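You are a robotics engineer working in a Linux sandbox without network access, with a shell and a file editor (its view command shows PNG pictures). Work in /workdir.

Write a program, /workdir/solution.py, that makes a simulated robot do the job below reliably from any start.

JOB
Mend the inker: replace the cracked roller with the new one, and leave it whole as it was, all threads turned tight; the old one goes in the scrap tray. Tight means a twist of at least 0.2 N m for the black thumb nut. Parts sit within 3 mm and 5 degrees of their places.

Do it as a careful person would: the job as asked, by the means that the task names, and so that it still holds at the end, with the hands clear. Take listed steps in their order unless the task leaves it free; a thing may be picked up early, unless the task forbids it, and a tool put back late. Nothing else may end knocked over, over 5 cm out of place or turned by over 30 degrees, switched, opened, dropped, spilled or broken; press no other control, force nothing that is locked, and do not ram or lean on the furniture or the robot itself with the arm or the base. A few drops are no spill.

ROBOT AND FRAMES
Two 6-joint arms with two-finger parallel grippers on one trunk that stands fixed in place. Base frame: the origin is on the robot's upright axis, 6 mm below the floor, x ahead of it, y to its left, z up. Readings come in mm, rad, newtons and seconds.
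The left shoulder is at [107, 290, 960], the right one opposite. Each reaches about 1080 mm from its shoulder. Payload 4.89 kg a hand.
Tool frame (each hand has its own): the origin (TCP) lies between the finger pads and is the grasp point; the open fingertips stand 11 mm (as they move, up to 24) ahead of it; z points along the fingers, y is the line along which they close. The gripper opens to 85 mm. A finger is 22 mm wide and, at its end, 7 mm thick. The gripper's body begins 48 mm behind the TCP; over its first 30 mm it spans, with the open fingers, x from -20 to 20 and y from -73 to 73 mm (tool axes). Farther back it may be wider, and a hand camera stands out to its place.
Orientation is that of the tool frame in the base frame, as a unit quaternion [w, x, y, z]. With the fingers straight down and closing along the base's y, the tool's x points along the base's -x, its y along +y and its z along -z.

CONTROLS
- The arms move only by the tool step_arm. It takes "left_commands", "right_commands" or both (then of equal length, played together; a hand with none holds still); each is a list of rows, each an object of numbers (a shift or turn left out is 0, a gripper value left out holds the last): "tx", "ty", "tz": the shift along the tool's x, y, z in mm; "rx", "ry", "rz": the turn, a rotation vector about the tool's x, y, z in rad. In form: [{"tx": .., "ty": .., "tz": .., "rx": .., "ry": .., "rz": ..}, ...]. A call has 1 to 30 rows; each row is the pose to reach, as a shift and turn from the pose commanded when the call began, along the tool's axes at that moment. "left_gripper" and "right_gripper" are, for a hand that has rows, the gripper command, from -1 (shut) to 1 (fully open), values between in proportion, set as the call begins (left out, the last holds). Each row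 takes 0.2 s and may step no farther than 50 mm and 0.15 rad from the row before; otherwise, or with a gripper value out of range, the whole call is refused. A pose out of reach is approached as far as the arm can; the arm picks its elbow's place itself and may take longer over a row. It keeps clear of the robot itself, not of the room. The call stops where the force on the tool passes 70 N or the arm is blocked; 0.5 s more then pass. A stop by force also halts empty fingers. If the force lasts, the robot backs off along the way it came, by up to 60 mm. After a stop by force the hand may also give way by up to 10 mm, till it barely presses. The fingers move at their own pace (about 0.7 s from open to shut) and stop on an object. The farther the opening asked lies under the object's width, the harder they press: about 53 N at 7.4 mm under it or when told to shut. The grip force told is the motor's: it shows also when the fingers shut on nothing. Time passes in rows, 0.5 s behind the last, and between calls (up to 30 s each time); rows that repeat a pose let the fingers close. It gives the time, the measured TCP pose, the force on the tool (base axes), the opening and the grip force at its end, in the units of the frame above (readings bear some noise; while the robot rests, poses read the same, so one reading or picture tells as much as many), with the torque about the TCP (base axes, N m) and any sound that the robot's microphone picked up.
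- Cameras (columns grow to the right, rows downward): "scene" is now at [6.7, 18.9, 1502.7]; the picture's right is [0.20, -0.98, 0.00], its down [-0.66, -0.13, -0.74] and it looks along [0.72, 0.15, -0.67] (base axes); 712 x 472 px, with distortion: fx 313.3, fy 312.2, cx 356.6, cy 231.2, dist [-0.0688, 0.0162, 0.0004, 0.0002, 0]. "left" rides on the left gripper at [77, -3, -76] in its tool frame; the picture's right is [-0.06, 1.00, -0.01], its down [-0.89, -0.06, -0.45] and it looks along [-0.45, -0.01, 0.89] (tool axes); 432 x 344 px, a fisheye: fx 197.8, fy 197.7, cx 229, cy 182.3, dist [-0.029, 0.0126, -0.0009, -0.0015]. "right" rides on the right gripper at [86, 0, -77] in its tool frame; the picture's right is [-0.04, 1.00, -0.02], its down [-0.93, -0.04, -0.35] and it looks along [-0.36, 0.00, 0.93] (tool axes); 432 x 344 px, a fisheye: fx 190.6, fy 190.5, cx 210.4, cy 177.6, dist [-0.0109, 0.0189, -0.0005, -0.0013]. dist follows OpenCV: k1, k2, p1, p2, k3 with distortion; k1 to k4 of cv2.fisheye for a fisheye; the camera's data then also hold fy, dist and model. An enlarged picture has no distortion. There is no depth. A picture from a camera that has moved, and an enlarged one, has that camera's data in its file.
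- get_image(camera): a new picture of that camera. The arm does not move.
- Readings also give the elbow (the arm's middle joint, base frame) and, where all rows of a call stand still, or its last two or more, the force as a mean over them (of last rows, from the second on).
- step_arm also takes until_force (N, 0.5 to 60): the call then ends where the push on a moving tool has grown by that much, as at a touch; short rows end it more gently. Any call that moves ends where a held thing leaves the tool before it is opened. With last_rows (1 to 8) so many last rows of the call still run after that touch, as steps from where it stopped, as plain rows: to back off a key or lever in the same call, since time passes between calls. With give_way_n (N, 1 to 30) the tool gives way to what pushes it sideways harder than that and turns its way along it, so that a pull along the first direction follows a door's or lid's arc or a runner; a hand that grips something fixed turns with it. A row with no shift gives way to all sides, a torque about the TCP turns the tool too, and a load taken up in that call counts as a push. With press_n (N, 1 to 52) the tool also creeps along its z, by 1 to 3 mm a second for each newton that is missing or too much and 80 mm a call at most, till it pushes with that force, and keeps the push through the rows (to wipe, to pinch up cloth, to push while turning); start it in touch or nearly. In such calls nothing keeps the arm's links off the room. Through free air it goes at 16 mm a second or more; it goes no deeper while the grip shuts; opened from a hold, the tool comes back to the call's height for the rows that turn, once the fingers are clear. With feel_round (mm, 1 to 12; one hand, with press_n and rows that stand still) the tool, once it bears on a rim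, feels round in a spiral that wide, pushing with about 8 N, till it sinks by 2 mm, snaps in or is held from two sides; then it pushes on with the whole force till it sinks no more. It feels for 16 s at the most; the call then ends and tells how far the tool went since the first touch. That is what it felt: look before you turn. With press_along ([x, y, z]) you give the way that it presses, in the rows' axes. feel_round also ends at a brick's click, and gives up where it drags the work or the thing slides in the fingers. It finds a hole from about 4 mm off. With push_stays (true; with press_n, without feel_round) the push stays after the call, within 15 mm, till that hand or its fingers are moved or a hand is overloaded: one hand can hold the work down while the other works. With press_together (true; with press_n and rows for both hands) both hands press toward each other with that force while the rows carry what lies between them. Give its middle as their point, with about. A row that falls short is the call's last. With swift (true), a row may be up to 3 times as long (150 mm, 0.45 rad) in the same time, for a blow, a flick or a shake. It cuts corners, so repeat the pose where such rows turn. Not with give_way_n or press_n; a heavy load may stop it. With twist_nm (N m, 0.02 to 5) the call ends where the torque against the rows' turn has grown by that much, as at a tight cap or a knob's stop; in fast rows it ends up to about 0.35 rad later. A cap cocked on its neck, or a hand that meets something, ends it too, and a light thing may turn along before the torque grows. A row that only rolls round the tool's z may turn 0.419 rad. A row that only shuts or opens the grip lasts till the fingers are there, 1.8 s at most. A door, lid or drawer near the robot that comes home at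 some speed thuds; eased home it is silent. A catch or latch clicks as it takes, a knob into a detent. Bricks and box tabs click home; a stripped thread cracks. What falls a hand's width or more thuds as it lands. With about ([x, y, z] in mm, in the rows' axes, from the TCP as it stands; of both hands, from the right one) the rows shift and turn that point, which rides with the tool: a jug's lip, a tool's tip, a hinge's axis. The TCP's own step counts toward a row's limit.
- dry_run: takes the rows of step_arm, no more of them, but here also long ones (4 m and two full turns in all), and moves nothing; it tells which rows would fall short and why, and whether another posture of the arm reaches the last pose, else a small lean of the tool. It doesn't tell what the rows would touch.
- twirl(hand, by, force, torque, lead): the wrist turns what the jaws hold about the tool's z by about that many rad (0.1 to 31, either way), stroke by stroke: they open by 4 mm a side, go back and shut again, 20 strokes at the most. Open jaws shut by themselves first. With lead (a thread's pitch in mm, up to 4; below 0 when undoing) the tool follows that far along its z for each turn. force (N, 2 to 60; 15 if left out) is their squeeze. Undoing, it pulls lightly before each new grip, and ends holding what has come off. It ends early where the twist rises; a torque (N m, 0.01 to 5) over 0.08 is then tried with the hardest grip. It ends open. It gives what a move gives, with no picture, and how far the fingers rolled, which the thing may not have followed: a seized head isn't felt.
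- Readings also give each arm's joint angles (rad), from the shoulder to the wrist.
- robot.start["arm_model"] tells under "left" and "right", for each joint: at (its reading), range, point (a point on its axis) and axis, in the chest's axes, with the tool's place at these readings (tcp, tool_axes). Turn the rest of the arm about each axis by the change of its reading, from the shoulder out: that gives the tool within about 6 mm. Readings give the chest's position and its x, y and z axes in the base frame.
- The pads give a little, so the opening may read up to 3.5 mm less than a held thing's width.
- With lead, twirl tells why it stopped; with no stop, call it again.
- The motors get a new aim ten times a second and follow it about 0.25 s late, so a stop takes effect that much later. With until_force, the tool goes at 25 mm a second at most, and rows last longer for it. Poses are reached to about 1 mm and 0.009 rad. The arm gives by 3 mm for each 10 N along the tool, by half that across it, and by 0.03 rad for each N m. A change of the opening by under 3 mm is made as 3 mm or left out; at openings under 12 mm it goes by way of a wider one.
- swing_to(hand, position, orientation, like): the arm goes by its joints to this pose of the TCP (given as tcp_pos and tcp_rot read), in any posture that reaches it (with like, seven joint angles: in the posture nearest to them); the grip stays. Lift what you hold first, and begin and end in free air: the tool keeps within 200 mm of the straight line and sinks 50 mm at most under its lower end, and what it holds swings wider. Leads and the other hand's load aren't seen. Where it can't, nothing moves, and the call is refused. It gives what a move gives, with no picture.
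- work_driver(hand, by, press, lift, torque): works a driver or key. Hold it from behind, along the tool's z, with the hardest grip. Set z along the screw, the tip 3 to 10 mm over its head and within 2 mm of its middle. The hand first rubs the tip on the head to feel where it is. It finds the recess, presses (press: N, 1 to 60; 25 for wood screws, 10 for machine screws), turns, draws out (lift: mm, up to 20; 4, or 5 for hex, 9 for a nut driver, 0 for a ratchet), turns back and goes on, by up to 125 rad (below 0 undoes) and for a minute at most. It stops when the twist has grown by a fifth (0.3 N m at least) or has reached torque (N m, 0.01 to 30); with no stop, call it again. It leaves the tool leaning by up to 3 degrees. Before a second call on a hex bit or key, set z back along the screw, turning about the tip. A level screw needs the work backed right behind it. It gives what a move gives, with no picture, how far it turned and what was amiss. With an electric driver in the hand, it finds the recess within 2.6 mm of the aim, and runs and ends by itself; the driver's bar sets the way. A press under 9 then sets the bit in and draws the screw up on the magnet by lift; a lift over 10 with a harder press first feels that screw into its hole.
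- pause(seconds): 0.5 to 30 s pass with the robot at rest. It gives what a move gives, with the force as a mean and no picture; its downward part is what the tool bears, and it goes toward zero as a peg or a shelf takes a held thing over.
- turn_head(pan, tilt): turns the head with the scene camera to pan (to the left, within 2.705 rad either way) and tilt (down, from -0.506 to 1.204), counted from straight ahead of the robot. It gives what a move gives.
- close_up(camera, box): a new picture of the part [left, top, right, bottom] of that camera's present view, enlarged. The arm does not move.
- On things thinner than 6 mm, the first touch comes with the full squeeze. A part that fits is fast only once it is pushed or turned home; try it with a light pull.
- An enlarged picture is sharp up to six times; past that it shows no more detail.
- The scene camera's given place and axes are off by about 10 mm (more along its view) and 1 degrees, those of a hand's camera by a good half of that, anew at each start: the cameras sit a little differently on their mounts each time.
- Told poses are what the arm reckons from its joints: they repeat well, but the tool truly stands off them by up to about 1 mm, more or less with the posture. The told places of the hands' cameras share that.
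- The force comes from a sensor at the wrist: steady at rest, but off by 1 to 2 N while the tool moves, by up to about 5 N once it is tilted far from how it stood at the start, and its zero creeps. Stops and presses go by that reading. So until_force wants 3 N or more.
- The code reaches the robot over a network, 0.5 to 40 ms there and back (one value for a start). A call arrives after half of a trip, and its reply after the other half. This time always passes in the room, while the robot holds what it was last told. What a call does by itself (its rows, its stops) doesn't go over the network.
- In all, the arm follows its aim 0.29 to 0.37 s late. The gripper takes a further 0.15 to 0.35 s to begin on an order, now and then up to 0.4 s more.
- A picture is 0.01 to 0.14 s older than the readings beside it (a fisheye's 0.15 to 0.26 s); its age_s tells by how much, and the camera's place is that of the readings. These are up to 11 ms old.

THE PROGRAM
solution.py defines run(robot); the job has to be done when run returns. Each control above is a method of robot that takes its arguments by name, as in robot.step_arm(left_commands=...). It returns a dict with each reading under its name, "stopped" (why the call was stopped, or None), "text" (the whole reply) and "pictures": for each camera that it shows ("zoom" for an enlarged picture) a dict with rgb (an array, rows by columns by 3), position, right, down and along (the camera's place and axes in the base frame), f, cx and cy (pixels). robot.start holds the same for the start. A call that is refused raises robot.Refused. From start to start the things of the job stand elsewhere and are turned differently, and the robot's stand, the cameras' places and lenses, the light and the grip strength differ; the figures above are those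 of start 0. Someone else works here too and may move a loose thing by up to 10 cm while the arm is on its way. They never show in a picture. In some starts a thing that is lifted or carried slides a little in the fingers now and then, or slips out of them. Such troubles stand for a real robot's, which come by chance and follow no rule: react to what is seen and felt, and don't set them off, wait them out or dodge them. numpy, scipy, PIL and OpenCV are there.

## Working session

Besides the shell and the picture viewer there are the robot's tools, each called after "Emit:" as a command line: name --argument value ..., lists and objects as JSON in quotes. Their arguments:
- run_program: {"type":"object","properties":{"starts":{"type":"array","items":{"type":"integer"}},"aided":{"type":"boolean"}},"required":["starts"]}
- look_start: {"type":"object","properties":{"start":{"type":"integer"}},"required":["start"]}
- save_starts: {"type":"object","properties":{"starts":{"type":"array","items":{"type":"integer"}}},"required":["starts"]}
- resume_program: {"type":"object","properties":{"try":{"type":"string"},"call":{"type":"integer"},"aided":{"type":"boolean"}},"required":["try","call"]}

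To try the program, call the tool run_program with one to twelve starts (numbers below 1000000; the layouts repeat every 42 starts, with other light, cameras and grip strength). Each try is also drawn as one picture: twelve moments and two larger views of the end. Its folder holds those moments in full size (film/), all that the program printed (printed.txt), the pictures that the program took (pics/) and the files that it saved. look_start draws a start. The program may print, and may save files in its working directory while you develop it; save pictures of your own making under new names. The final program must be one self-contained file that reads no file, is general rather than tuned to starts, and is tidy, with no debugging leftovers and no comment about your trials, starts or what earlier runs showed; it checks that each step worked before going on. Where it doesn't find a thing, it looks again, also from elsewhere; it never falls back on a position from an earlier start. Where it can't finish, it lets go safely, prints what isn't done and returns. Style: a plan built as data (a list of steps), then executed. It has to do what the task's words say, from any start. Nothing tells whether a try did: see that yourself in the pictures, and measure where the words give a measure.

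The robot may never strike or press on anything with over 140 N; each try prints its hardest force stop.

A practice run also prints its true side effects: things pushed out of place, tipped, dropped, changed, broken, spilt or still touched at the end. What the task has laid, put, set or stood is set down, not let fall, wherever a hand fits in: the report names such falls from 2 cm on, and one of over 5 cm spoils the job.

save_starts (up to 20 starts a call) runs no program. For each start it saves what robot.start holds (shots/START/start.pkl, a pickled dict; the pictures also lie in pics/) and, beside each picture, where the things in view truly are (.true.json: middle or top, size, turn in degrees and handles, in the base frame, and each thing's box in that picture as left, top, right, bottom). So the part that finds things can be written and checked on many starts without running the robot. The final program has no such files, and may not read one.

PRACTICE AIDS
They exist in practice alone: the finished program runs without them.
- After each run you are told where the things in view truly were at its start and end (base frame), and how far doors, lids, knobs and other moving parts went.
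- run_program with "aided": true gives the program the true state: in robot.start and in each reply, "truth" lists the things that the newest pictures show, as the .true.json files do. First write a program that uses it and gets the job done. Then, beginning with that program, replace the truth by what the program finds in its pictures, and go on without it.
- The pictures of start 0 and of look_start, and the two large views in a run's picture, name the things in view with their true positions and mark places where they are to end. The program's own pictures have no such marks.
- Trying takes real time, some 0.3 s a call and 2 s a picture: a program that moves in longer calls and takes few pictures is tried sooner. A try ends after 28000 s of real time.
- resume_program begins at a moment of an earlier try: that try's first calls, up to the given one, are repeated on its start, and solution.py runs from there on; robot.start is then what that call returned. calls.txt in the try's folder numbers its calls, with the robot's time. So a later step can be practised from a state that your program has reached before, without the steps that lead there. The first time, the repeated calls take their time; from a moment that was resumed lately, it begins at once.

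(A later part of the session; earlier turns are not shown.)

```bash
cd /workdir && cat src/00_head.py src/60_bench.py
```

```text
"""Mend the inker: replace its cracked roller with the new one.

The robot first surveys the bench by fitting edge models of the inker and the rack to its pictures, and maps
what else stands there. Then it works through PLAN (at the end of this file), one part and one place a step.
Each part is looked at before it is gripped, in the hand and after it is let go; it is seated by touch, and
the thumb nuts are turned till the wrist feels a firm twist. A part that was moved or has slipped is looked
for and taken again.
"""


# ---------------------------------------------------------------- what is known of the bench

WORK_HEIGHT = 740.0  # only where the first search begins; the cameras measure the table
LOW = 150.0  # below this height over the table, a hand may meet a small thing that the cameras missed
LEVELS = np.array([0, 75, 95, 120, 150, 180, 235, 255, 275, 300, 340, 380])  # heights for crossing the table
HAND_MOUNT = (5, 5, 5, 0.008, 0.008, 0.008, 0)
HEAD_MOUNT = (10, 10, 15, 0.02, 0.02, 0.02, 0)


class Bench:
    """The robot, its cameras and where everything stands."""

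    def __init__(self, robot):
        self.robot = robot
        self.arms = {name: Arm(robot, name, self.note_bump) for name in HANDS}
        self.mounts = {name: Placed(None, np.eye(4)) for name in (*HANDS, "scene")}
        self.first = {name: View(robot.start["pictures"][name], mount) for name, mount in self.mounts.items()}
        self.wide = {name: View(robot.start["pictures"][name], mount) for name, mount in self.mounts.items()}
        self.lenses = {name: inverse(arm.pose) @ self.wide[name].told for name, arm in self.arms.items()}
        self.frame = self.hood = self.rack = self.tray = self.table = None
        self.parts, self.seats = {}, {}
        self.lookouts, self.first_places, self.blocked = [], [], []

    # Pictures

    def look(self, camera, points=None):
        """A camera's whole picture, or an enlarged one of these points."""
        wide = self.wide[camera]
        if camera in HANDS:
            self.arms[camera].rest()
            wide.told = self.arms[camera].pose @ self.lenses[camera]
        if points is None:
            view = View(self.robot.get_image(camera=camera)["pictures"][camera], wide.mount)
            wide.told = view.told
        else:
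            pixels = wide.project(points)
            low = pixels.min(axis=0).clip(0, wide.size - 40)
            high = pixels.max(axis=0).clip(low + 40, wide.size)
            reply = self.robot.close_up(camera=camera, box=[int(v) for v in (*low, *high)])
            view = View(reply["pictures"]["zoom"], wide.mount)
        debug_look(self, camera, view)  #DBG
        return view

    def fingers(self, arm):
        return [Placed(pads_body(arm.opening), arm.pose), Placed(knuckles_body(arm.opening), arm.pose)]

    def parts_but(self, part):
        return [other for name, other in self.parts.items() if not part or name != part.name]

    def things(self, without=None):
        """All things of the job but this part."""
        return [thing for thing in (self.frame, self.rack, self.tray) if thing] + self.parts_but(without)

    def home(self, arm):
        return shift(520, 600 * arm.side, 1230) @ DOWN

    def face(self, pan):
        self.robot.turn_head(pan=float(pan), tilt=0.75)
        self.robot.pause(seconds=0.5)
        return self.look("scene")

    # The first survey

    def survey(self):
        """Take stock of the bench. What is not found is looked for again, with the head and the hands swung aside."""
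        for swing in (0.0, 0.25, -0.25):
            try:
                self.take_stock(swing)
                return
            except Trouble as trouble:
                print(f"Mishap: {trouble}.")
                self.rack = self.tray = self.table = None
        raise Trouble("the things of the job are not to be found")

    def take_stock(self, swing):
        """Find the inker, the rack, the tray and the other things, and calibrate the cameras on the way."""
        for mount in self.mounts.values():
            mount.pose = np.eye(4)
        for arm in self.arms.values():
            arm.travel(self.home(arm), opening=85)
        inker, overview, closer = self.find_inker(swing)
        views, sights = [self.first[name] for name in HANDS], []
        self.lookouts = [("scene", None, overview)]
        for name, arm in self.arms.items():
            views.append(self.look(name))
            sights += self.calibrate(arm)
            self.measure(arm, inker, sights, swing)
            self.look_round(arm, inker)
        self.register(closer, inker)
        self.furnish(inker)
        in_front = [self.lookouts[0], *self.lookouts[-2::-2]]
        rack_view = self.find_rack(in_front, (closer, [inker], []))
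        self.first_places = [Placed(part.body, part.pose, part.scale) for part in self.parts.values()]
        self.table = Table(self.frame.pose)
        self.find_tray([view for _, _, view in in_front])
        self.table.carve([view for _, _, view in self.lookouts] + views, self.things(), self.rack, self.tray)
        self.check_rack(rack_view)
        debug_survey(self, overview)  #DBG

    def find_inker(self, swing):
        """The inker as the head sees it, with the pictures that show it."""
        likeness, pose = spot_inker(self.face(swing), WORK_HEIGHT)
        overview = self.face(np.arctan2(pose[1, 3], pose[0, 3]) + swing / 2)
        inker = Placed(self.whole_inker(), pose)
        closer = self.look("scene", apply(pose, block(both(70), both(190), (-20, 220))))
        results = []
        for scale in (0.91, 0.97, 1.03, 1.09):
            inker.scale = scale
            poses = search(closer, inker, [pose @ turn(z=a) for a in (-0.06, 0, 0.06)], grid((40, 24, 0), 4), 4, keep=1)
            score = best_fit(closer, inker, poses, (10, 10, 0, 0.01, 0.01, 0.05, 0.03), widths=(8, 4, 2, 1.5))
            results.append((score, levelled(inker.pose), inker.scale))
        score, inker.pose, inker.scale = max(results, key=lambda r: r[0])
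        debug("spot", likeness, [r[0] for r in results], inker.pose[:3, 3], inker.scale)  #DBG
        if min(likeness, score) < 0.45:
            raise Trouble("the inker is not to be seen")
        return inker, overview, closer

    @staticmethod
    def assembly(frame):
        """The parts where they sit in the whole inker."""
        scale, foot, parts = frame.scale, STACK_FOOT, []
        for name, radius in (("cracked roller", 22.0), ("copper roller", 17.85), ("cream roller", 14.1)):
            parts.append(Roller(name, radius, frame.at(z=foot + radius), scale))
            foot += 2 * radius
        parts.append(Bridge("bridge", frame.at(z=FRAME_TOP + BRIDGE_HALF), scale))
        return parts + [Nut(f"{side} nut", frame.at(y=SIDE[side] * STUD_Y, z=BRIDGE_TOP + NUT_HALF), scale)
                        for side in HANDS]

    def whole_inker(self):
        frame = Placed(frame_body(), np.eye(4))
        return Body(*frame.body.solids, *[apply(part.pose, part.body.solids[0]) for part in self.assembly(frame)])

    def calibrate(self, arm):
        """Find where the hand's camera really sits, by the fingers that it sees."""
        mount, sights = self.mounts[arm.name], []
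        for opening in (30, 85):
            arm.grip(opening)
            view = self.look(arm.name, apply(arm.pose, block(both(22), both(opening / 2 + 20), (-30, 35))))
            pads, knuckles = self.fingers(arm)
            sights.append((view, [pads], [knuckles]))
        results = []
        for pose in search(view, pads, [pads.pose], grid((18, 18, 18), 1.5), 1.5, [knuckles], keep=3):
            mount.pose = shift(*view.told[:3, :3].T @ (pads.pose - pose)[:3, 3])
            fit(sights, {mount: HAND_MOUNT})
            results.append((sum(support(v, things[0], others) for v, things, others in sights), mount.pose))
        mount.pose = max(results, key=lambda r: r[0])[1]
        debug("fingers", arm.name, [r[0] for r in results], motion(mount.pose) * [1, 1, 1, 57, 57, 57])  #DBG
        return sights

    def measure(self, arm, inker, sights, swing):
        """Fit the inker and the hand's camera to views from two sides."""
        for number, bearing in enumerate((0.15 + swing, 0.9 + swing)):
            facing = inker.at(z=100) @ turn(z=-arm.side * bearing) @ turn(y=-0.62) @ DOWN
            arm.travel(arm.within_reach(facing @ shift(-80, 0, -250)))
            view = self.look(arm.name, apply(inker.matrix, block(both(65), both(135), (0, 200))))
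            if number == 0:
                across = grid((70, 50, 0), 4) @ arm.pose[:3, :3].T
                along = [shift(*d * arm.pose[:3, 2]) @ inker.pose for d in range(-40, 41, 16)]
                poses = search(view, inker, along, across, 4, keep=3)
                best_fit(view, inker, poses, (10, 10, 10, 0, 0, 0.03, 0), self.fingers(arm), (8, 4, 2))
            sights.append((view, [inker], self.fingers(arm)))
        fit(sights, {inker: (10, 10, 10, 0, 0, 0.03, 0.03), **{self.mounts[name]: HAND_MOUNT for name in HANDS}},
            (8, 5, 3, 2, 1.2))
        scores = [support(view, inker, others) for view, _, others in sights[-2:]]
        debug("measure", arm.name, scores, inker.pose[:3, 3], np.degrees(heading(inker.pose)), inker.scale, motion(self.mounts[arm.name].pose) * [1, 1, 1, 57, 57, 57])  #DBG
        if min(scores) < 0.4:
            raise Trouble("the hand's camera does not confirm the inker")

    def look_round(self, arm, inker):
        """Take pictures of the table before and behind the inker, to compare later ones with."""
        before = arm.within_reach(inker.pose @ shift(-150, 230 * arm.side, 400) @ DOWN)
        above = inker.pose @ shift(15, 40 * arm.side, 275)
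        turned = [arm.within_reach(above @ turn(z=a) @ DOWN) for a in np.arange(-3, 3.1, 0.2)]
        possible = [tool for tool in turned if abs(arm.posture(tool)[1]) < ROLL_LIMIT - 0.1]
        behind = max(possible, key=lambda tool: tool[0, 0])
        for tool in (before, behind):
            arm.travel(tool)
            self.lookouts.append((arm.name, tool, self.look(arm.name)))
        arm.travel(before, self.home(arm))

    def register(self, view, inker):
        """Correct the head's camera so that it sees the inker where the hands do."""
        seen = search(view, inker, [inker.pose], grid((90, 60, 0), 3), 3, keep=1)[0]
        view.mount.pose = view.mount.pose @ shift(*view.pose[:3, :3].T @ (inker.pose - seen)[:3, 3])
        fit([(view, [inker], [])], {view.mount: (20, 20, 30, 0.02, 0.02, 0.02, 0)}, (10, 6, 3, 1.5))

    def furnish(self, inker):
        """Take note of the inker's frame and parts, and of a hood round them that passing hands keep out of."""
        self.frame = Placed(frame_body(), inker.pose, inker.scale)
        self.hood = Placed(Body(block(both(35), both(112), (0, 200))), inker.pose, inker.scale)
        self.parts = {part.name: part for part in self.assembly(self.frame)}
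        self.seats = {name: inverse(self.frame.pose) @ part.pose for name, part in self.parts.items()}
        self.seats["new roller"] = self.seats["cracked roller"]
        for part in self.parts.values():
            part.spot, = self.spots(part, "inker")

    def find_rack(self, lookouts, inker_sight):
        """Look for the rack from one place after the other; gives a close view of it."""
        for camera, tool, overview in lookouts:
            arm = self.arms.get(camera)
            if arm:
                arm.travel(tool)
            view = self.match_rack(camera, overview, inker_sight)
            if arm:
                arm.travel(self.home(arm))
            if self.rack:
                return view
        raise Trouble("the rack with the new roller is not to be seen")

    def match_rack(self, camera, overview, inker_sight):
        """Take a close view of the bluest bar in the overview, and take note if it shows the new roller in its rack."""
        scale = self.frame.scale
        red, green, blue = np.moveaxis(overview.tone, 2, 0)
        blueness = blue - 0.7 * red - 0.3 * green
        spots = apply(self.frame.at(z=RACK_SEAT_Z), grid((250, 600, 0), 6))

        def mean_at(points):
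            pixels = overview.project(spots[:, None] + scale * points @ self.frame.pose[:3, :3].T)
            return sample(blueness, pixels).mean(axis=1)

        along = np.linspace(-55, 55, 9)
        beside = np.maximum(*[mean_at(block((x,), along, (0,))) for x in both(50)])
        contrast = mean_at(block((-14, 0, 14), along, (0,))) - beside
        roller = Roller("new roller", 22.0, placed(self.frame.pose, spots[contrast.argmax()]), scale)
        view = self.look(camera, apply(roller.pose, block((-250, 170), both(170), (-35, 10))))
        rack = Placed(rack_body(), at_height(roller.pose, self.frame.pose[2, 3]), scale)
        turned = [rack.pose @ turn(z=a) for a in np.arange(-0.2, 0.21, 0.04)]
        poses = search(view, rack, turned, grid((160, 120, 0), 4), 4)
        score = best_fit(view, rack, poses, (5, 5, 0, 0, 0, 0.03, 0), [roller])
        fit([inker_sight, (view, [rack], [roller])],
            {self.mounts["scene"]: HEAD_MOUNT, rack: (5, 5, 0, 0, 0, 0.02, 0)}, (3, 1.5))
        poses = search(view, roller, [placed(rack.pose, roller.pose[:3, 3])], grid((20, 20, 0), 2), 2, [rack], keep=2)
        found = best_fit(view, roller, poses, roller.loose, [rack])
        debug("rack", contrast.max(), score, found, rack.pose[:3, 3], np.degrees(heading(rack.pose)), roller.pose[:3, 3], motion(view.mount.pose) * [1, 1, 1, 57, 57, 57])  #DBG
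        if min(score, found) > 0.45:
            self.rack, self.parts[roller.name] = rack, roller
            roller.spot = min(self.rack_spots(roller), key=lambda spot: gap(spot.pose, roller.pose))
        return view

    def check_rack(self, view):
        """The grain of the rack's floor runs across it; edges that don't belong to a thing that stands there."""
        rack = self.rack
        floor = block(np.arange(-150, 151), np.arange(-60, 61), (8,)).reshape(301, 121, 3)
        pixels = view.project(apply(rack.matrix, floor))
        bolts = [post(10, (8, 14)) + [x, 0, 0] for x in both(146)]
        walls = Placed(Body(*rack.body.solids[1:], *bolts), rack.pose, rack.scale)
        hidden = sample(covered(view, [walls, *self.parts.values()], 6).astype(np.float32), pixels) > 0
        slope = cv2.Sobel(cv2.GaussianBlur(sample(view.tone, pixels), (0, 0), 1.5), -1, 1, 0, scale=1 / 8)
        edges = floor[(np.abs(slope).max(axis=2) > 0.04) & ~ndimage.binary_dilation(hidden, iterations=3)]
        debug("rack edges", len(edges))  #DBG
        if len(edges) > 80:
            foot = edges[edges[:, 0] < edges[:, 0].min() + 50].mean(axis=0)
            self.table.mark(apply(rack.matrix, foot.clip(max=RACK_SEATS[-1])), 28, 115)

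    def find_tray(self, views):
        pose, width, length = red_rectangle(self.table, views, [self.frame, self.rack, *self.parts.values()])
        if pose is None:
            raise Trouble("the scrap tray is not to be seen")
< truncated lines 269-393 >
...ts(part, middles.mean(axis=0)), 45 + 0.8 * part.hull_points().max()
        corners = [middle + block(both(span), both(span), both(20)) for middle in middles]
        first, arm, line = self.look_from(options, part, np.vstack(corners))
        view, _, others = first
        poses = [pose for poses, offsets in guesses for pose in search(view, part, poses, offsets, 3, others, keep=3)]
        score = best_fit(view, part, poses, part.astray, others, (8, 4, 2, 1.2), certainty)
        debug("  examine", ground[:3, 3], round(score, 2), part.pose[:3, 3], np.degrees(rotvec(part.pose)))  #DBG
        debug_view(view, [part], others, f"examine {score:.2f}")  #DBG
        if score < 0.5 * part.sure:
            return score, part.pose
        options.sort(key=lambda option: option[0] + (option[1] is not arm) + 25 * max(option[3] @ line, 0.75))
        return self.weigh(part, [first, self.look_from(options, part, part.extent(part.pose, 25))[0]], ground)

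    def look_from(self, viewpoints, part, points):
        """A sight of the part from the first viewpoint that a hand gets to, with that hand and the line of sight."""
        for _, arm, tool, line in viewpoints[:20]:
            with suppress(Trouble):
                self.go(arm, tool, 85, limit=20)
                return (self.look(arm.name, points), [part], self.fingers(arm) + self.things(part)), arm, line
        raise Trouble("no camera gets there")

    def weigh(self, part, sights, ground):
        """The certainty and the pose that suits both sights best, and neither floats nor sinks into anything."""
        def judged(pose, resting):
            part.settle(pose)
            spreads = (*part.loose[:2], 3, *part.loose[3:]) if resting else part.astray
            fit(sights, {part: spreads}, (6, 3, 1.5) if resting else (16, 10, 6, 3, 1.5))
            score = np.mean([certainty(view, part, others) for view, _, others in sights])
            proof = max(sum(np.sum(evidence(view, part, others)[2] - 0.2) for view, _, others in sights), 0.0)
            misfit = max(self.overlap(part), resting * abs((part.pose - pose)[2, 3]))
            debug("   weigh", round(part.lie, 2), round(score, 2), round(proof), round(misfit, 1), part.pose[:3, 3], part.pose[:3, 2])  #DBG
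            merit = proof * np.exp(-(misfit / 5) ** 2) * (1.0 if resting else 0.8)
            return merit, score * np.exp(-(misfit / 6) ** 4), part.pose

        results = [judged(part.pose, False)]
        below = np.linspace(part.pose[:3, 3], at_height(part.pose, self.frame.pose[2, 3])[:3, 3], 400)
        solid = np.min([thing.distance(below) for thing in self.things(part)], axis=0) < 0
        ground = placed(ground, below[solid.argmax() if solid.any() else -1])
        poses = [seat.pose for seat in self.seats_for(part) if gap(seat.pose, part.pose)[0] < 15]
        for (view, _, others), lie in product(sights, part.lies):
            poses += search(view, part, part.rests(ground, lie, part.yaws), grid((12, 12, 0), 1.5), 2.0, others, keep=1)
        _, score, part.pose = max(results + [judged(pose, True) for pose in poses], key=lambda r: r[0])
        debug_view(view, [part], others, f"second {score:.2f}")  #DBG
        return score, part.pose

    def overlap(self, part):
        """How deep the part, at its pose, would reach into the table or into other things."""
        points = apply(part.matrix, np.vstack([part.body.corners, *[solid.mean(axis=0) for solid in part.body.solids]]))
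        depths = [-thing.distance(points).min() for thing in (self.frame, self.rack)]
        depths += [-other.distance(part.pose[None, :3, 3])[0] for other in self.parts_but(part)]
        return max(*depths, self.frame.pose[2, 3] - points[:, 2].min())

    # Places for the parts

    def spots(self, part, place):
        """Where the part can go in this place, the best first."""
        if place == "inker":
            seat = self.seats[part.name]
            return [Spot(self.frame.pose @ seat, self.frame, part.scale * part.free_at - seat[2, 3])]
        if place == "tray":
            return [Spot(self.tray.at(z=TRAY_FLOOR + part.foot), self.tray, TRAY_RIM - TRAY_FLOOR)]
        if isinstance(part, Bridge):
            return [part.spot] if part.lie else self.free_spots(part)
        if isinstance(part, Nut):
            return [spot._replace(cost=spot.cost + self.hardship(part, spot.pose)) for spot in self.free_spots(part)]
        return self.rack_spots(part) + [spot._replace(cost=spot.cost + 3) for spot in self.free_spots(part)]

    def hardship(self, nut, pose):
        """What speaks against turning the nut on from this pose, if it is still overturned there."""
        nut, things = copy(nut), self.things(nut)
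        nut.settle(pose)
        nut.cramped = False
        grasps = sorted(nut.grasps(), key=lambda pair: pair[0])[:2] if nut.lie else []
        costs = [self.crowding(arm, nut.pose @ spin @ grasp, nut.gape, things)
                 for arm, spin, (_, grasp) in product(self.arms.values(), nut.spins[::9], grasps)]
        return min(min(costs, default=0.0), 20.0)

    def seats_for(self, part):
        return self.spots(part, "inker") + (self.rack_spots(part) if isinstance(part, Roller) else [])

    def lies_in(self, part, place):
        """Whether the part, as last seen, is where it has to end in this place."""
        if place == "tray":
            return self.tray.is_under(part.pose) and (part.pose - self.tray.pose)[2, 3] < TRAY_FLOOR + part.foot + 8
        if place == "aside":
            return part.spot.holder is self.rack and close(part.pose, part.spot.pose, 9, 0.12)
        distance, angle = gap(part.pose, self.frame.pose @ self.seats[part.name])
        return distance < 3 and (part.tight if isinstance(part, Nut) else angle < 0.06)

    def rack_spots(self, part):
        seats = [self.rack.at(x, 0, RACK_SEAT_Z) for x in RACK_SEATS]
        depth = part.scale * (RACK_TOP + BEARING - RACK_SEAT_Z)
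        return [Spot(seat, self.rack, depth, 0.1 * rank) for rank, seat in enumerate(seats)
                if all(other.distance(seat[None, :3, 3]) > 25 for other in self.parts_but(part))]

    def footprint(self, part):
        """Offsets to the part's outline when it lies level and square to the inker."""
        return part.hull_points()[::2] * [1, 1, 0] @ self.frame.pose[:3, :3].T

    def free_spots(self, part):
        """Bare places on the table, near the inker's front and apart from the edge and from other things."""
        offsets = grid((220, 480, 0), 15)
        middles = apply(self.frame.pose, offsets)
        points = (middles[:, None] + self.footprint(part) + 8 * UP).reshape(-1, 3)
        room = np.min([self.table.room(points), *[thing.distance(points) for thing in self.things(part)]], axis=0)
        room = room.reshape(len(middles), -1).min(axis=1)
        handy = (part.handy[0], np.copysign(part.handy[1], self.seats[part.name][1, 3]), 0)
        in_lane = np.abs(offsets[:, 0] - LANE) < 45
        costs = np.linalg.norm(offsets - handy, axis=1) / 200 + (36 - room).clip(0) / 14 + 1.0 * in_lane
        spots = []
        for _ in range(14):
            best = np.argmin(np.where(room > 15, costs, IMPOSSIBLE))
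            if room[best] > 15:
                spots += [Spot(pose, None, 0.0, costs[best])
                          for pose in part.set_downs(placed(self.frame.pose, middles[best]))]
            room[np.linalg.norm(offsets - offsets[best], axis=1) < 70] = 0
        # Where the fingers reach below the part, they come to rest before it does.
        return spots + [Spot(raised(spot.pose, 6), None, 0.0, spot.cost + 8) for spot in spots]

    # Room to move

    def crowding(self, arm, tool, opening, things, load=None, roll_limit=ROLL_LIMIT):
        """What speaks against this tool pose: about 1 for each limit that is just kept."""
        spare, roll, links = arm.posture(tool)
        if spare < 3 or abs(roll) > roll_limit:
            return IMPOSSIBLE
        tips, rest = hand_points(opening)
        points = apply(tool, np.vstack([tips, rest] if load is None else [tips, rest, tips, load]))
        near = [thing.barrier(tool).distance(points) for thing in things if np.hypot(*(thing.pose - tool)[:2, 3]) < 300]
        room = np.min([points[:, 2] - self.frame.pose[2, 3], *near], axis=0)
        bones = np.linspace(links[:, :3], links[:, 3:6], 8).reshape(-1, 3)
        girth = np.tile(links[:, 6], 8)
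        arm_room = (np.minimum(self.frame.distance(bones), bones[:, 2] - self.frame.pose[2, 3]) - girth).min()
        shortfalls = [(12 - spare) / 8, (1.0 - room[:len(tips)].min()) / 0.5,
                      (4 - room[len(tips):].min()) / 2, (20 - arm_room) / 6]
        clear = np.array([self.table.distance(points).min(axis=1), (self.table.distance(bones) - girth).min(axis=1)])
        hindrance = 4 * np.logaddexp(0, (8 - clear) / 6) + 0.3 * np.logaddexp(0, (50 - clear) / 20)
        failures = sum(close(tool, *place) for place in self.blocked)
        return float(np.exp(np.minimum(shortfalls, 8)).sum() + np.sum(hindrance * [0.7, 0.3]) + 3 * failures)

    def go(self, arm, goal, opening=None, part=None, hold=None, limit=500):
        """Take the hand, with what it holds, to a pose in free air. The fingers open wider only there."""
        narrower = opening if opening is not None and opening < arm.opening + 4 else None
        cost, stops = self.route(arm, goal, arm.opening if narrower is None else narrower, part, hold)
        if cost > limit:
            self.blocked.append((goal, 25, 0.3))
            raise Trouble(f"the {arm.name} hand finds no way")
        self.park(*[other for other in self.arms.values() if other is not arm])
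        last_leg = arm.way([arm.aim, *stops][-2], goal, 10)
        gentle = [pose[2, 3] < self.frame.pose[2, 3] + LOW and gap(pose, goal)[0] < LOW for pose in last_leg]
        if sum(gentle) > 2:
            swift = stops[:-1] + last_leg[:gentle.index(True)][-1:]
            if swift:
                arm.travel(*swift, opening=narrower)
            arm.travel(goal, opening=narrower, until_force=8)
        else:
            arm.travel(*stops, opening=narrower)
        if opening and narrower is None:
            arm.grip(opening)

    def note_bump(self, arm):
        """Keep later moves off what this arm has met: a thing under the hand, or one that is taller than it seemed."""
        point = arm.pose[:3, 3]
        self.blocked.append((arm.pose, 40, 0.15))
        if self.table and "blocked" in arm.stopped:
            self.table.mark(point, 350, 300 * (self.table.heights[0] > 100))
        elif self.table and self.hood.distance(point[None])[0] > 60:
            self.table.mark(point, 25, min(point[2] - self.frame.pose[2, 3] - 15, LOW))

    def park(self, *arms):
        for arm in arms:
            if gap(arm.pose, self.home(arm))[0] > 20:
                arm.travel(*self.route(arm, self.home(arm), arm.opening)[1])

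    def route(self, arm, goal, opening, part=None, hold=None):
        """The best way to a pose: how crowded it is once the hand has risen, and its stops."""
        if close(arm.aim, goal, 25, 0.3):
            return 0.0, [goal]
        load, things, legs = apply(hold, part.hull_points()) if part else np.zeros((0, 3)), self.things(part), {}

        def crowding(start, end, upright=False):
            key = start.tobytes(), end.tobytes(), upright
            if key not in legs:
                hindrances, sag = (things, 0) if upright else ([*things, self.hood], 6)
                legs[key] = max(self.crowding(arm, raised(pose, -sag), opening, hindrances, load, ROLL_LIMIT + 0.1)
                                for pose in arm.way(start, end, 20))
            return legs[key]

        best = np.inf, None, None
        for cost, stops in sorted(self.ways(arm, goal, part), key=lambda way: way[0]):
            across = 0.0
            for leg in zip(stops, stops[1:]):
                if cost + across < best[0]:
                    across = max(across, crowding(*leg))
            if cost + across < best[0]:
                rising, sinking = crowding(arm.aim, stops[0], True), crowding(goal, stops[-1], True)
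                best = min(best, (cost + across + max(rising, sinking), max(across, sinking), stops),
                           key=lambda way: way[0])
        stops = [arm.aim, *best[2], goal]
        debug("  route", round(best[0], 1), round(best[1], 1), [(inverse(self.frame.pose) @ p)[:3, 3].round().astype(int).tolist() for p in stops])  #DBG
        return best[1], [stop for last, stop in zip(stops, stops[1:]) if stop is not last]

    def ways(self, arm, goal, part):
        """Ways up, across and down, each with a cost for its height and for what lies below.

        A part that falls from high up can bounce off the table, most of all off the inker's sloping cheeks.
        So it is carried low, and changes its height next to the inker, at the first stop of an exit.
        """
        ground = self.frame.pose[2, 3]

        def column(pose):
            return [arm.within_reach(at_height(pose, level)) if pose[2, 3] < level else pose
                    for level in ground + LEVELS]

        cost = 2.0 + self.exposure(part, [arm.aim, goal])
        ways = [(cost, stops) for stops in zip(column(arm.aim), column(goal))]
        leaves, enters = self.hood.distance([at_height(pose, ground + 70)[:3, 3] for pose in (arm.aim, goal)]) < 0
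        if part and leaves != enters:
            order = 1 if leaves else -1
            inner, outer = (arm.aim, goal)[::order]
            axes = self.frame.pose[:3, :2] * [1, np.copysign(1, (inverse(self.frame.pose) @ inner)[1, 3])]
            for cost, *shifts in part.exits:
                vias = [at_height(shift(*axes @ xy) @ inner, ground + 70) for xy in shifts]
                cost += self.exposure(part, [vias[0], *vias, outer])
                for high, low in product(zip(column(inner), column(vias[0])), zip(*map(column, [*vias, outer]))):
                    ways.append((cost, (*high, *low)[::order]))
        for cost, stops in ways:
            points = np.array([stop[:3, 3] for stop in (arm.aim, *stops, goal)])
            lengths, heights = np.linalg.norm(np.diff(points[:, :2], axis=0), axis=1), points[:, 2] - ground
            risk = lengths @ np.maximum(heights[:-1], heights[1:]) ** 2 / 3e6 if part else 0.0
            yield cost + risk + np.abs(np.diff(heights)).sum() / 400, stops

    def exposure(self, part, stops):
        """What speaks against carrying the part by these stops: the loose parts over which it would hang."""
        loose = [other for other in self.parts_but(part) if not other.spot.holder]
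        if not part or not loose:
            return 0.0
        points = [at_height(stop, self.frame.pose[2, 3] + 12)[:3, 3] for stop in stops]
        shadows = np.linspace(points[:-1], points[1:], 8).reshape(-1, 1, 3) + self.footprint(part)
        return min(0.25 * sum(any(other.distance(shadow).min() < 12 for other in loose) for shadow in shadows), 2.5)
```

```bash
cd /workdir && cat src/70_job.py
```

```text
# ---------------------------------------------------------------- choosing hand and grasp

# How a part goes from where it is to a spot: the tool's pose is the part's pose @ spin @ grasp.
Choice = namedtuple("Choice", "cost spot spin")


def sweep(bench, arm, nut, grasp, pose):
    """The longest stroke round a nut on its stud: its cost, its first spin and its angle, anticlockwise."""
    tools = [pose @ spin @ grasp for spin in nut.spins]
    things, count = bench.things(nut), len(tools)
    costs = np.array([bench.crowding(arm, tool, nut.gape, things) + IMPOSSIBLE * (arm.posture(raised(tool, 20))[0] < 2)
                      for tool in tools])
    runs = [(costs.take(range(first, first + steps + 1), mode="wrap").max() + 0.7 * count / steps, first, steps)
            for first in range(count) for steps in range(6, count)]
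    cost, first, steps = min(runs)
    return cost + 2 * (grasp[2, 2] > -0.999), nut.spins[first], 2 * np.pi * steps / count


def choose_spin(bench, arm, part, grasp, spots, limit=IMPOSSIBLE, roll=0.0):
    """The best of these spots for the part in this grasp, and how the hand is turned round the part there."""
    best, things = Choice(limit, None, None), bench.things(part)
    for spot in spots:
        if spot.cost >= best.cost or arm.posture(placed(DOWN, spot.pose[:3, 3]))[0] < -250:
            continue
        if isinstance(part, Nut) and spot.holder is bench.frame:
            cost, spin, angle = sweep(bench, arm, part, grasp, spot.pose)
            return Choice(cost, spot, spin @ turn(z=angle / 2)) if cost < limit else best
        options = []
        for spin in part.spins:
            tool = spot.pose @ spin @ grasp
            options.append((spot.cost + 5 * (1 + tool[2, 2]) + 0.08 * abs(arm.posture(tool)[1] - roll), spin))
        for cost, spin in sorted(options, key=lambda option: option[0]):
            if cost >= best.cost:
                break
            (over, near, tool), worst = part.approach(spot.pose @ spin @ grasp), 0.0
            for pose, opening in ((tool, part.gape), (tool, 2 * part.half), (near, part.gape),
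                                  (raised(tool, spot.depth + 8), 2 * part.half), (over, part.gape)):
                if cost + worst < best.cost:
                    pose = arm.within_reach(over) if pose is over else pose
                    worst = max(worst, bench.crowding(arm, pose, opening, things))
            if cost + worst < best.cost:
                best = Choice(cost + worst, spot, spin)
    return best


def choose_grasp(bench, part, spots):
    """The hand, the grasp and the spin for taking the part so that it can go to one of these spots."""
    best, source = (IMPOSSIBLE, None, None, None), [part.spot._replace(pose=part.pose, cost=0.0)]
    for awkwardness, grasp in sorted(part.grasps(), key=lambda pair: pair[0]):
        for arm in bench.arms.values():
            cost = awkwardness + (arm.side * bench.seats[part.name][1, 3] < -1)
            start = choose_spin(bench, arm, part, grasp, source, best[0] - cost) if cost < best[0] else None
            if start and start.spot:
                end = choose_spin(bench, arm, part, grasp, spots, best[0] - cost - start.cost)
                if end.spot:
                    best = cost + start.cost + end.cost, arm, grasp, start.spin
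    debug("  choice", round(best[0], 2), best[1] and (best[1].name, motion(best[2] @ DOWN), np.degrees(rotvec(best[3]))))  #DBG
    return best


def choose_way(bench, part, place):
    """The grasp for taking the part to its place, or first aside if it is overturned or hard to reach."""
    ways = []
    for part.cramped in (False, True) if part.stray else (False,):
        choice = choose_grasp(bench, part, bench.spots(part, "aside" if part.lie or part.cramped else place))
        ways.append((choice[0] + (10 if part.lie else 4) * part.cramped, part.cramped, choice))
    _, part.cramped, choice = min(ways)
    return choice


def choose_drag(bench, part):
    """How shut fingertips, set on a wedged part, can draw it into the open: the cost, the hand and its two poses."""
    things, outside = bench.things(part), apply(part.pose, part.hull_points())
    lifted = np.c_[outside[:, :2], np.maximum(outside[:, 2], outside[:, 2].min() + 5)]

    def freedom(way):
        passage = np.vstack([lifted + share * way for share in np.linspace(0.2, 1, 6)])
        free = min(bench.table.distance(passage)[0].min(), *[thing.distance(passage).min() for thing in things], 3)
        apart = min(bench.table.distance(lifted + way)[0].min(), bench.frame.distance(lifted + way).min(), 70)
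        room = min(bench.table.room(part.pose[None, :3, 3] + way)[0], 40)
        return 20 * free + apart + 2 * room - 0.2 * np.linalg.norm(way)

    way = max((np.r_[xy, 0] for length in (35, 60, 100) for xy in circle(length, 24)), key=freedom)
    column = part.pose[:3, 3] + np.arange(40, 0, -0.5)[:, None] * UP
    top, options = column[np.argmax(part.distance(column) < 1)], []
    for arm, bearing, lean, roll in product(bench.arms.values(), np.arange(-3, 3.1, 0.5),
                                            (0, 0.3, 0.55, 0.8), (0, *both(1.57), 3.14)):
        tool = placed(bench.frame.pose, top) @ turn(z=bearing) @ turn(y=-lean) @ DOWN @ turn(z=roll)
        tips = apply(tool, hand_points(0)[0])
        tool = shift(*top - tips[tips[:, 2] < tips[:, 2].min() + 0.5].mean(axis=0)) @ tool
        poses = [tool, tool @ shift(z=-40), shift(*way) @ tool]
        options.append((lean + sum(bench.crowding(arm, pose, 0, things) for pose in poses), arm, tool, poses[2]))
    best = min(options, key=lambda option: option[0])  #DBG
    debug("  drag", best[0], best[1].name, way, top, best[2][:3, 2])  #DBG
    return min(options, key=lambda option: option[0])


def choose_meeting(bench, giver, taker, bridge, hold):
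    """Where two hands, slanting in from either side, pass the bridge: the cost, its pose and the taker's grasp."""
    best, spots, things = (IMPOSSIBLE, None, None), bench.free_spots(bridge), bench.things(bridge)
    given = inverse(hold)
    for cost, grasp in bridge.grasps(list(product((0, 30, -30, 45), (*both(28), *both(45))))):
        a, b = given[:3, 2], grasp[:3, 2]
        apart = abs((given @ shift(z=24) - grasp @ shift(z=24))[1, 3])
        if a @ b < -0.6 or apart < 48:
            continue
        cost = cost / 4 + 4 * max(0.0, -a @ b) + choose_spin(bench, taker, bridge, grasp, spots).cost
        for spot, height, yaw in product(spots[:4], (170, 270, 380), (0.0, 0.35, -0.35)):
            if cost + height / 200 < best[0]:
                upright, _ = Rotation.align_vectors([-UP, [0, -giver.side, 0]], [unit(a + b), unit(a - b)])
                pose = placed(turn(z=yaw) @ turn(*upright.as_rotvec()), spot.pose[:3, 3] + height * UP)
                crowding = bench.crowding(giver, pose @ given, bridge.gape, things, apply(hold, bridge.hull_points()))
                crowding += bench.crowding(giver, pose @ given @ shift(z=-80), bridge.gape, things)
                crowding += sum(bench.crowding(taker, pose @ grasp @ shift(z=z), bridge.gape, things) for z in (0, -80))
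                total = cost + height / 200 + abs(yaw) + abs(pose[1, 3]) / 200 + crowding
                best = min(best, (total, pose, grasp), key=lambda option: option[0])
    debug("  meeting", best[0], best[1] is not None and (motion(best[1]), motion(best[2] @ DOWN)))  #DBG
    return best


# ---------------------------------------------------------------- the work

ATTEMPTS, TOO_CROWDED, LONGEST_THREAD = 8, 60.0, 70.0
FIRM_TWIST, LEAST_TWIST = 0.36, 0.26  # N m: what is aimed at, and what will do where the pads slip


class Fitter:
    """Moves the parts. While a hand carries one, hold is the part's pose in that hand."""

    def __init__(self, bench):
        self.bench, self.arm, self.grasp, self.hold = bench, None, None, None

    def bring(self, name, place):
        """Move a part to a place. After a mishap, see how things stand and go on from there."""
        part, failed_puts = self.bench.parts[name], 0
        for attempt in range(ATTEMPTS):
            try:
                if attempt:
                    self.recover(part)
                    if self.hold is None and self.bench.lies_in(part, place):
                        return
                if self.hold is not None and (part.lie or part.cramped or failed_puts >= 2):
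                    self.regrip(part)
                while self.hold is None:
                    failed_puts = 0
                    self.take(part, place)
                    if part.lie or part.cramped:
                        self.regrip(part)
                failed_puts += 1
                self.put(part, place)
                return
            except Trouble as trouble:
                print(f"Mishap: {trouble}.")
                debug("MISHAP", _CALLS[0], trouble)  #DBG
                debug_save(f"m{_CALLS[0]}", debug_state(self.bench))  #DBG
        raise Trouble(f"the {name} could not be moved")

    def recover(self, part):
        """Unless the hand still carries the part, draw it back and find the part again, with any that it has met."""
        arm = self.arm
        if arm:
            arm.rest()
            if self.hold is not None and part.fills(arm):
                return
            if self.hold is not None:
                below = at_height(arm.pose, self.bench.frame.pose[2, 3])
                part.pose, self.hold = placed(part.spot.pose, below[:3, 3]), None
            self.arm = None
            arm.grip(part.gape)
            back = arm.aim @ shift(z=-20)
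            arm.travel(arm.within_reach(back), arm.within_reach(raised(back, 30)), pace=15)
        self.bench.find(part)
        for other in self.bench.parts_but(part):
            if not other.spot.holder and other.distance(apply(part.pose, part.hull_points())).min() < 20:
                with suppress(Trouble):
                    self.bench.find(other)

    def regrip(self, part):
        """Set the part aside, to take it anew. One that was turned is looked at from two sides."""
        lie = part.lie
        self.put(part, "aside")
        if lie and not part.lie:
            self.bench.find(part)
            if part.lie:
                raise Trouble(f"the {part.name} is still overturned")

    def threaded(self, part, spot):
        return isinstance(part, Nut) and spot.holder is self.bench.frame

    def take(self, part, place):
        bench = self.bench
        cost, arm, grasp, spin = choose_way(bench, part, place)
        if part.stray and cost > TOO_CROWDED / 2 and self.drag(part, min(cost / 2, TOO_CROWDED)):
            raise Trouble(f"the {part.name} had to be drawn clear")
        if cost > TOO_CROWDED:
            raise Trouble(f"no hand has room to move the {part.name}")
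        self.arm, self.grasp = arm, grasp
        bench.go(arm, arm.within_reach(part.approach(part.pose @ spin @ grasp)[0]), part.gape)
        if not bench.confirm(arm, part):
            raise Trouble(f"the {part.name} is not where it was")
        sag = 0.7 * (arm.pose - arm.aim)[:3, 3]
        _, near, tool = part.approach(shift(*-sag) @ part.pose @ spin @ grasp)
        if arm.feel(6, (near, 10), (between(near, tool, 0.8), 5), (tool, 2.5)):
            bench.blocked.append((tool, 25, 0.7) if part.stray else (tool, 6, 0.1))
            raise Trouble(f"the fingers met something on their way to the {part.name}")
        if self.threaded(part, part.spot):
            self.unscrew(part)
        else:
            arm.grip(0)
        if not part.fills(arm):
            raise Trouble(f"the fingers missed the {part.name}")
        start = between(arm.aim, shift(*-sag) @ arm.pose, 0.7)
        free = raised(start, part.spot.depth + 6) if part.spot.holder else part.approach(start)[1]
        if arm.feel(25, (raised(start, 2), 2), (free, 10), (arm.within_reach(raised(free, 12)), 10)):
            arm.feel(40, (start, 5))
            raise Trouble(f"the {part.name} did not come up")
        self.hold = inverse(grasp)

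    def drag(self, part, limit):
        """Slide a part that can't be gripped where it lies; tells whether a hand had room for that."""
        cost, arm, start, end = choose_drag(self.bench, part)
        if cost < limit:
            self.arm = arm
            self.bench.go(arm, start @ shift(z=-40), 0)
            if arm.feel(5, (raised(start, 4), 8), (raised(start, -5), 1.2)) and gap(arm.pose, start)[0] < 6:
                arm.rise(-2.0)
                arm.feel(25, (at_height(end, arm.aim[2, 3]), 4))
            arm.travel(arm.within_reach(raised(arm.aim @ shift(z=-20), 15)), pace=15)
            self.arm = None
        return cost < limit

    def hand_over(self, bridge):
        """The other hand takes the overturned bridge by its upper face."""
        bench, giver = self.bench, self.arm
        taker, = (arm for arm in bench.arms.values() if arm is not giver)
        righted = copy(bridge)
        righted.settle(bench.frame.pose)
        cost, pose, grasp = choose_meeting(bench, giver, taker, righted, self.hold)
        if cost > TOO_CROWDED:
            raise Trouble("the hands have no room to right the bridge")
        bench.go(giver, pose @ inverse(self.hold), None, bridge, self.hold)
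        self.hold, _ = bench.sight(giver, bridge, self.hold, Spot(pose, None, 0.0))
        tool = giver.pose @ self.hold @ grasp
        taker.travel(*bench.route(taker, tool @ shift(z=-80), righted.gape)[1], opening=righted.gape)
        if not taker.feel(6, (tool, 10)):
            taker.grip(0)
        if righted.fills(taker):
            self.arm, self.hold = taker, inverse(grasp)
        leaver, gape = (giver, bridge.gape) if self.arm is taker else (taker, righted.gape)
        if self.arm is taker:
            bridge.settle(righted.pose)
        leaver.grip(gape)
        leaver.travel(leaver.aim @ shift(z=-80), pace=15)
        if bridge.lie:
            raise Trouble("the other hand missed the bridge")

    def put(self, part, place):
        if isinstance(part, Bridge) and part.lie:
            self.hand_over(part)
        arm, bench = self.arm, self.bench
        spot, goal, tool = self.present(part, place)
        slack = spot.depth - 3 if self.threaded(part, spot) else 2.5 if spot.holder in (bench.frame, bench.rack) else 6
        if self.lower(part, tool, spot, slack) > slack:
            bench.blocked.append((tool, 6, 0.1))
            arm.feel(25, (at_height(arm.aim, tool[2, 3] + spot.depth + 12), 10))
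            raise Trouble(f"the {part.name} does not go down")
        hold, self.hold = self.hold, None
        part.spot = spot
        part.settle(goal)
        if self.threaded(part, spot):
            self.screw_down(part, hold)
        over, near, _ = part.approach(arm.aim)
        arm.grip(part.gape)
        arm.travel(near, arm.within_reach(over), pace=15)
        self.arm, part.stray, part.cramped = None, False, False
        if not bench.confirm(arm, part) or spot.holder and not bench.lies_in(part, place):
            raise Trouble(f"the {part.name} did not stay in its place")

    def present(self, part, place):
        """Carry the part over a spot in this place. Gives the spot, and the part's and the tool's pose there."""
        arm, bench = self.arm, self.bench
        for share in (0.97, 0.9, 0.8, 0.8):
            roll = arm.posture(arm.aim)[1]
            cost, spot, spin = choose_spin(bench, arm, part, inverse(self.hold), bench.spots(part, place), roll=roll)
            if cost > TOO_CROWDED:
                break
            clearance = 28 if self.threaded(part, spot) else 20
            hover = raised(spot.pose @ spin @ inverse(self.hold), spot.depth + clearance)
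            bench.go(arm, arm.within_reach(hover), None, part, self.hold)
            before = self.hold
            self.hold, goal = bench.sight(arm, part, before, spot)
            if spot.holder is bench.tray and not bench.confirm_tray(arm, share):
                bench.go(arm, arm.within_reach(raised(hover, 220)), None, part, self.hold)
                bench.find_tray([bench.look(arm.name), bench.look("scene")])
            elif close(before, self.hold, 5, 0.06):
                return spot, goal, goal @ spin @ inverse(self.hold)
        raise Trouble(f"the hand finds no room for the {part.name}")

    def lower(self, part, tool, spot, slack):
        """Go straight down toward this pose, letting the seat guide the part; tells how far above it the hand ends."""
        arm, seat = self.arm, tool[2, 3]
        arm.travel(raised(tool, spot.depth + 7), pace=10)
        if spot.holder is self.bench.frame:
            self.line_up(part, tool)
        for force in (6, 9, 13, 18) if spot.holder in (self.bench.frame, self.bench.rack) else (5,):
            stages = [(spot.depth - 5, 1.5)] if spot.holder is self.bench.frame else []
            legs = [(at_height(arm.aim, seat + z), pace) for z, pace in [*stages, (4, 10), (-7, 1.2)]
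                    if seat + z < arm.aim[2, 3]]
            touched = arm.feel(force, *legs)
            debug("  lowered", touched, (arm.pose - tool)[:3, 3])  #DBG
            if not touched or arm.pose[2, 3] - seat < slack:
                break
        if not part.fills(arm):
            raise Trouble(f"the {part.name} left the hand")
        return arm.pose[2, 3] - seat

    def line_up(self, part, tool):
        """Sink a little at a time, till the readings put the part's ends right over their places."""
        arm, ends = self.arm, apply(self.hold, part.hull_points())
        for _ in range(3):
            debug("  line up", np.abs(apply(arm.pose, ends) - apply(tool, ends))[:, :2].max())  #DBG
            if np.abs(apply(arm.pose, ends) - apply(tool, ends))[:, :2].max() < 0.5:
                break
            correction = inverse(arm.pose) @ at_height(tool, arm.pose[2, 3])
            arm.travel(raised(arm.aim @ nudge(0.6 * motion(correction)), -1.4))

    # The thumb nuts

    def angle_to(self, hold, pose):
        """How far the hand has to turn round a nut, within the wrist's range, to give it this pose's heading."""
        arm = self.arm
        angle = rotvec(inverse(arm.aim @ hold) @ pose)[2]
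        roll = arm.posture(arm.aim)[1] - arm.posture(pose @ inverse(hold))[1]
        return angle + 2 * np.pi * np.round((roll - angle) / (2 * np.pi))

    def is_held_down(self):
        """Try the nut with a light pull."""
        arm = self.arm
        height = arm.pose[2, 3]
        arm.rise(3.0, rows=3)
        debug("  pull", arm.pose[2, 3] - height, arm.force)  #DBG
        return arm.pose[2, 3] - height < 1.2

    def unscrew(self, nut):
        arm, hold, turned = self.arm, inverse(self.grasp), 0.0
        _, spin, stroke = sweep(self.bench, arm, nut, self.grasp, nut.pose)
        while turned < LONGEST_THREAD:
            arm.grip(0)
            if not nut.fills(arm):
                return
            angle, nut.tight = self.angle_to(hold, nut.pose @ spin @ turn(z=stroke)), False
            arm.screw(hold, angle, PITCH * angle / (2 * np.pi))
            if not self.is_held_down():
                nut.spot = nut.spot._replace(depth=nut.spot.depth - (arm.pose @ hold - nut.pose)[2, 3])
                return
            turned += angle
            nut.thread = max(nut.thread, turned)
            arm.rise(-3.0)
            arm.screw(hold, -stroke, opening=nut.gape - 6)
        raise Trouble(f"the {nut.name} does not come off")

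    def screw_down(self, nut, carried):
        """Start the thread, spin the nut down as far as it is known to run free, and tighten it."""
        arm, hold, light = self.arm, inverse(self.grasp), self.arm.opening - 2.4

        def spin_on(hold, angle):
            arm.rise(-1.0)
            arm.screw(hold, -angle, -PITCH * angle / (2 * np.pi))
            return angle

        def reach_back(opening):
            angle = self.angle_to(hold, nut.pose @ spin @ turn(z=stroke))
            arm.screw(hold, angle, (nut.pose - arm.aim @ hold)[2, 3] + 2, opening=nut.gape - 6)
            zero = arm.twist(hold)
            arm.grip(opening)
            if abs(arm.opening - light - 2.4) > 2.6:
                raise Trouble(f"the {nut.name} is not on its stud")
            return zero

        _, spin, _ = sweep(self.bench, arm, nut, inverse(carried), nut.pose)
        turned = spin_on(carried, -self.angle_to(carried, nut.pose @ spin))
        arm.grip(nut.gape - 6)
        arm.travel(placed(levelled(arm.aim @ carried), nut.pose[:3, 3] + 2 * UP) @ self.grasp)
        _, spin, stroke = sweep(self.bench, arm, nut, self.grasp, nut.pose)
        while turned < nut.thread - 2.5:
            reach_back(light)
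            turned += spin_on(hold, min(stroke, nut.thread - 1.2 - turned))
        while turned < LONGEST_THREAD and not nut.tight:
            nut.tight = self.tighten(hold, stroke, reach_back(0))
            turned += stroke
        if not nut.tight:
            raise Trouble(f"the {nut.name} does not get tight")

    def tighten(self, hold, stroke, zero):
        """Turn on step by step, feeling the twist after each; tells whether the nut got tight."""
        twists = [0.0]
        while stroke > 0.03:
            step = min(stroke, np.clip((FIRM_TWIST - max(twists)) / 2, 0.04, 0.17))
            self.arm.screw(hold, -step, -PITCH * step / (2 * np.pi), pace=0.09)
            stroke -= step
            twists.append(self.arm.twist(hold) - zero)
            if twists[-1] > FIRM_TWIST or sum(twist > LEAST_TWIST for twist in twists) >= 4:
                debug("  twist", len(twists), np.array(twists[-10:]))  #DBG
                return True
        return False

    def withdraw(self, name):
        """Set down what a hand may still carry, and take the hands clear."""
        part = self.bench.parts.get(name)
        for _ in range(2):
            with suppress(Trouble):
                if self.hold is not None:
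                    self.put(part, "aside")
        with suppress(Trouble):
            if self.hold is not None:
                self.arm.feel(5, (at_height(self.arm.aim, self.bench.frame.pose[2, 3]), 10))
        with suppress(Trouble):
            if self.arm:
                self.arm.grip(part.gape)
                self.arm.travel(self.arm.within_reach(self.arm.aim @ shift(z=-40)), pace=15)
        with suppress(Trouble):
            if self.bench.table:
                self.bench.park(*self.bench.arms.values())


# Each step takes a part to a place: aside (rack or table), the scrap tray or its seat in the inker.
PLAN = [
    ("left nut", "aside"),
    ("right nut", "aside"),
    ("bridge", "aside"),
    ("cream roller", "aside"),
    ("copper roller", "aside"),
    ("cracked roller", "tray"),
    ("new roller", "inker"),
    ("copper roller", "inker"),
    ("cream roller", "inker"),
    ("bridge", "inker"),
    ("left nut", "inker"),
    ("right nut", "inker"),
]


def run(robot):
    robot = Spy(robot)  #DBG
    bench = Bench(robot)
    fitter, steps = Fitter(bench), list(PLAN)
    try:
        bench.survey()
        while steps:
            debug_step(bench, *steps[0])  #DBG
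            fitter.bring(*steps[0])
            steps.pop(0)
        print("The inker is mended.")
    except (Trouble, robot.Refused) as trouble:
        print(f"Stopped: {trouble}. Not done:", "; ".join(f"{name} to {place}" for name, place in steps))
    fitter.withdraw(steps[0][0] if steps else None)
```

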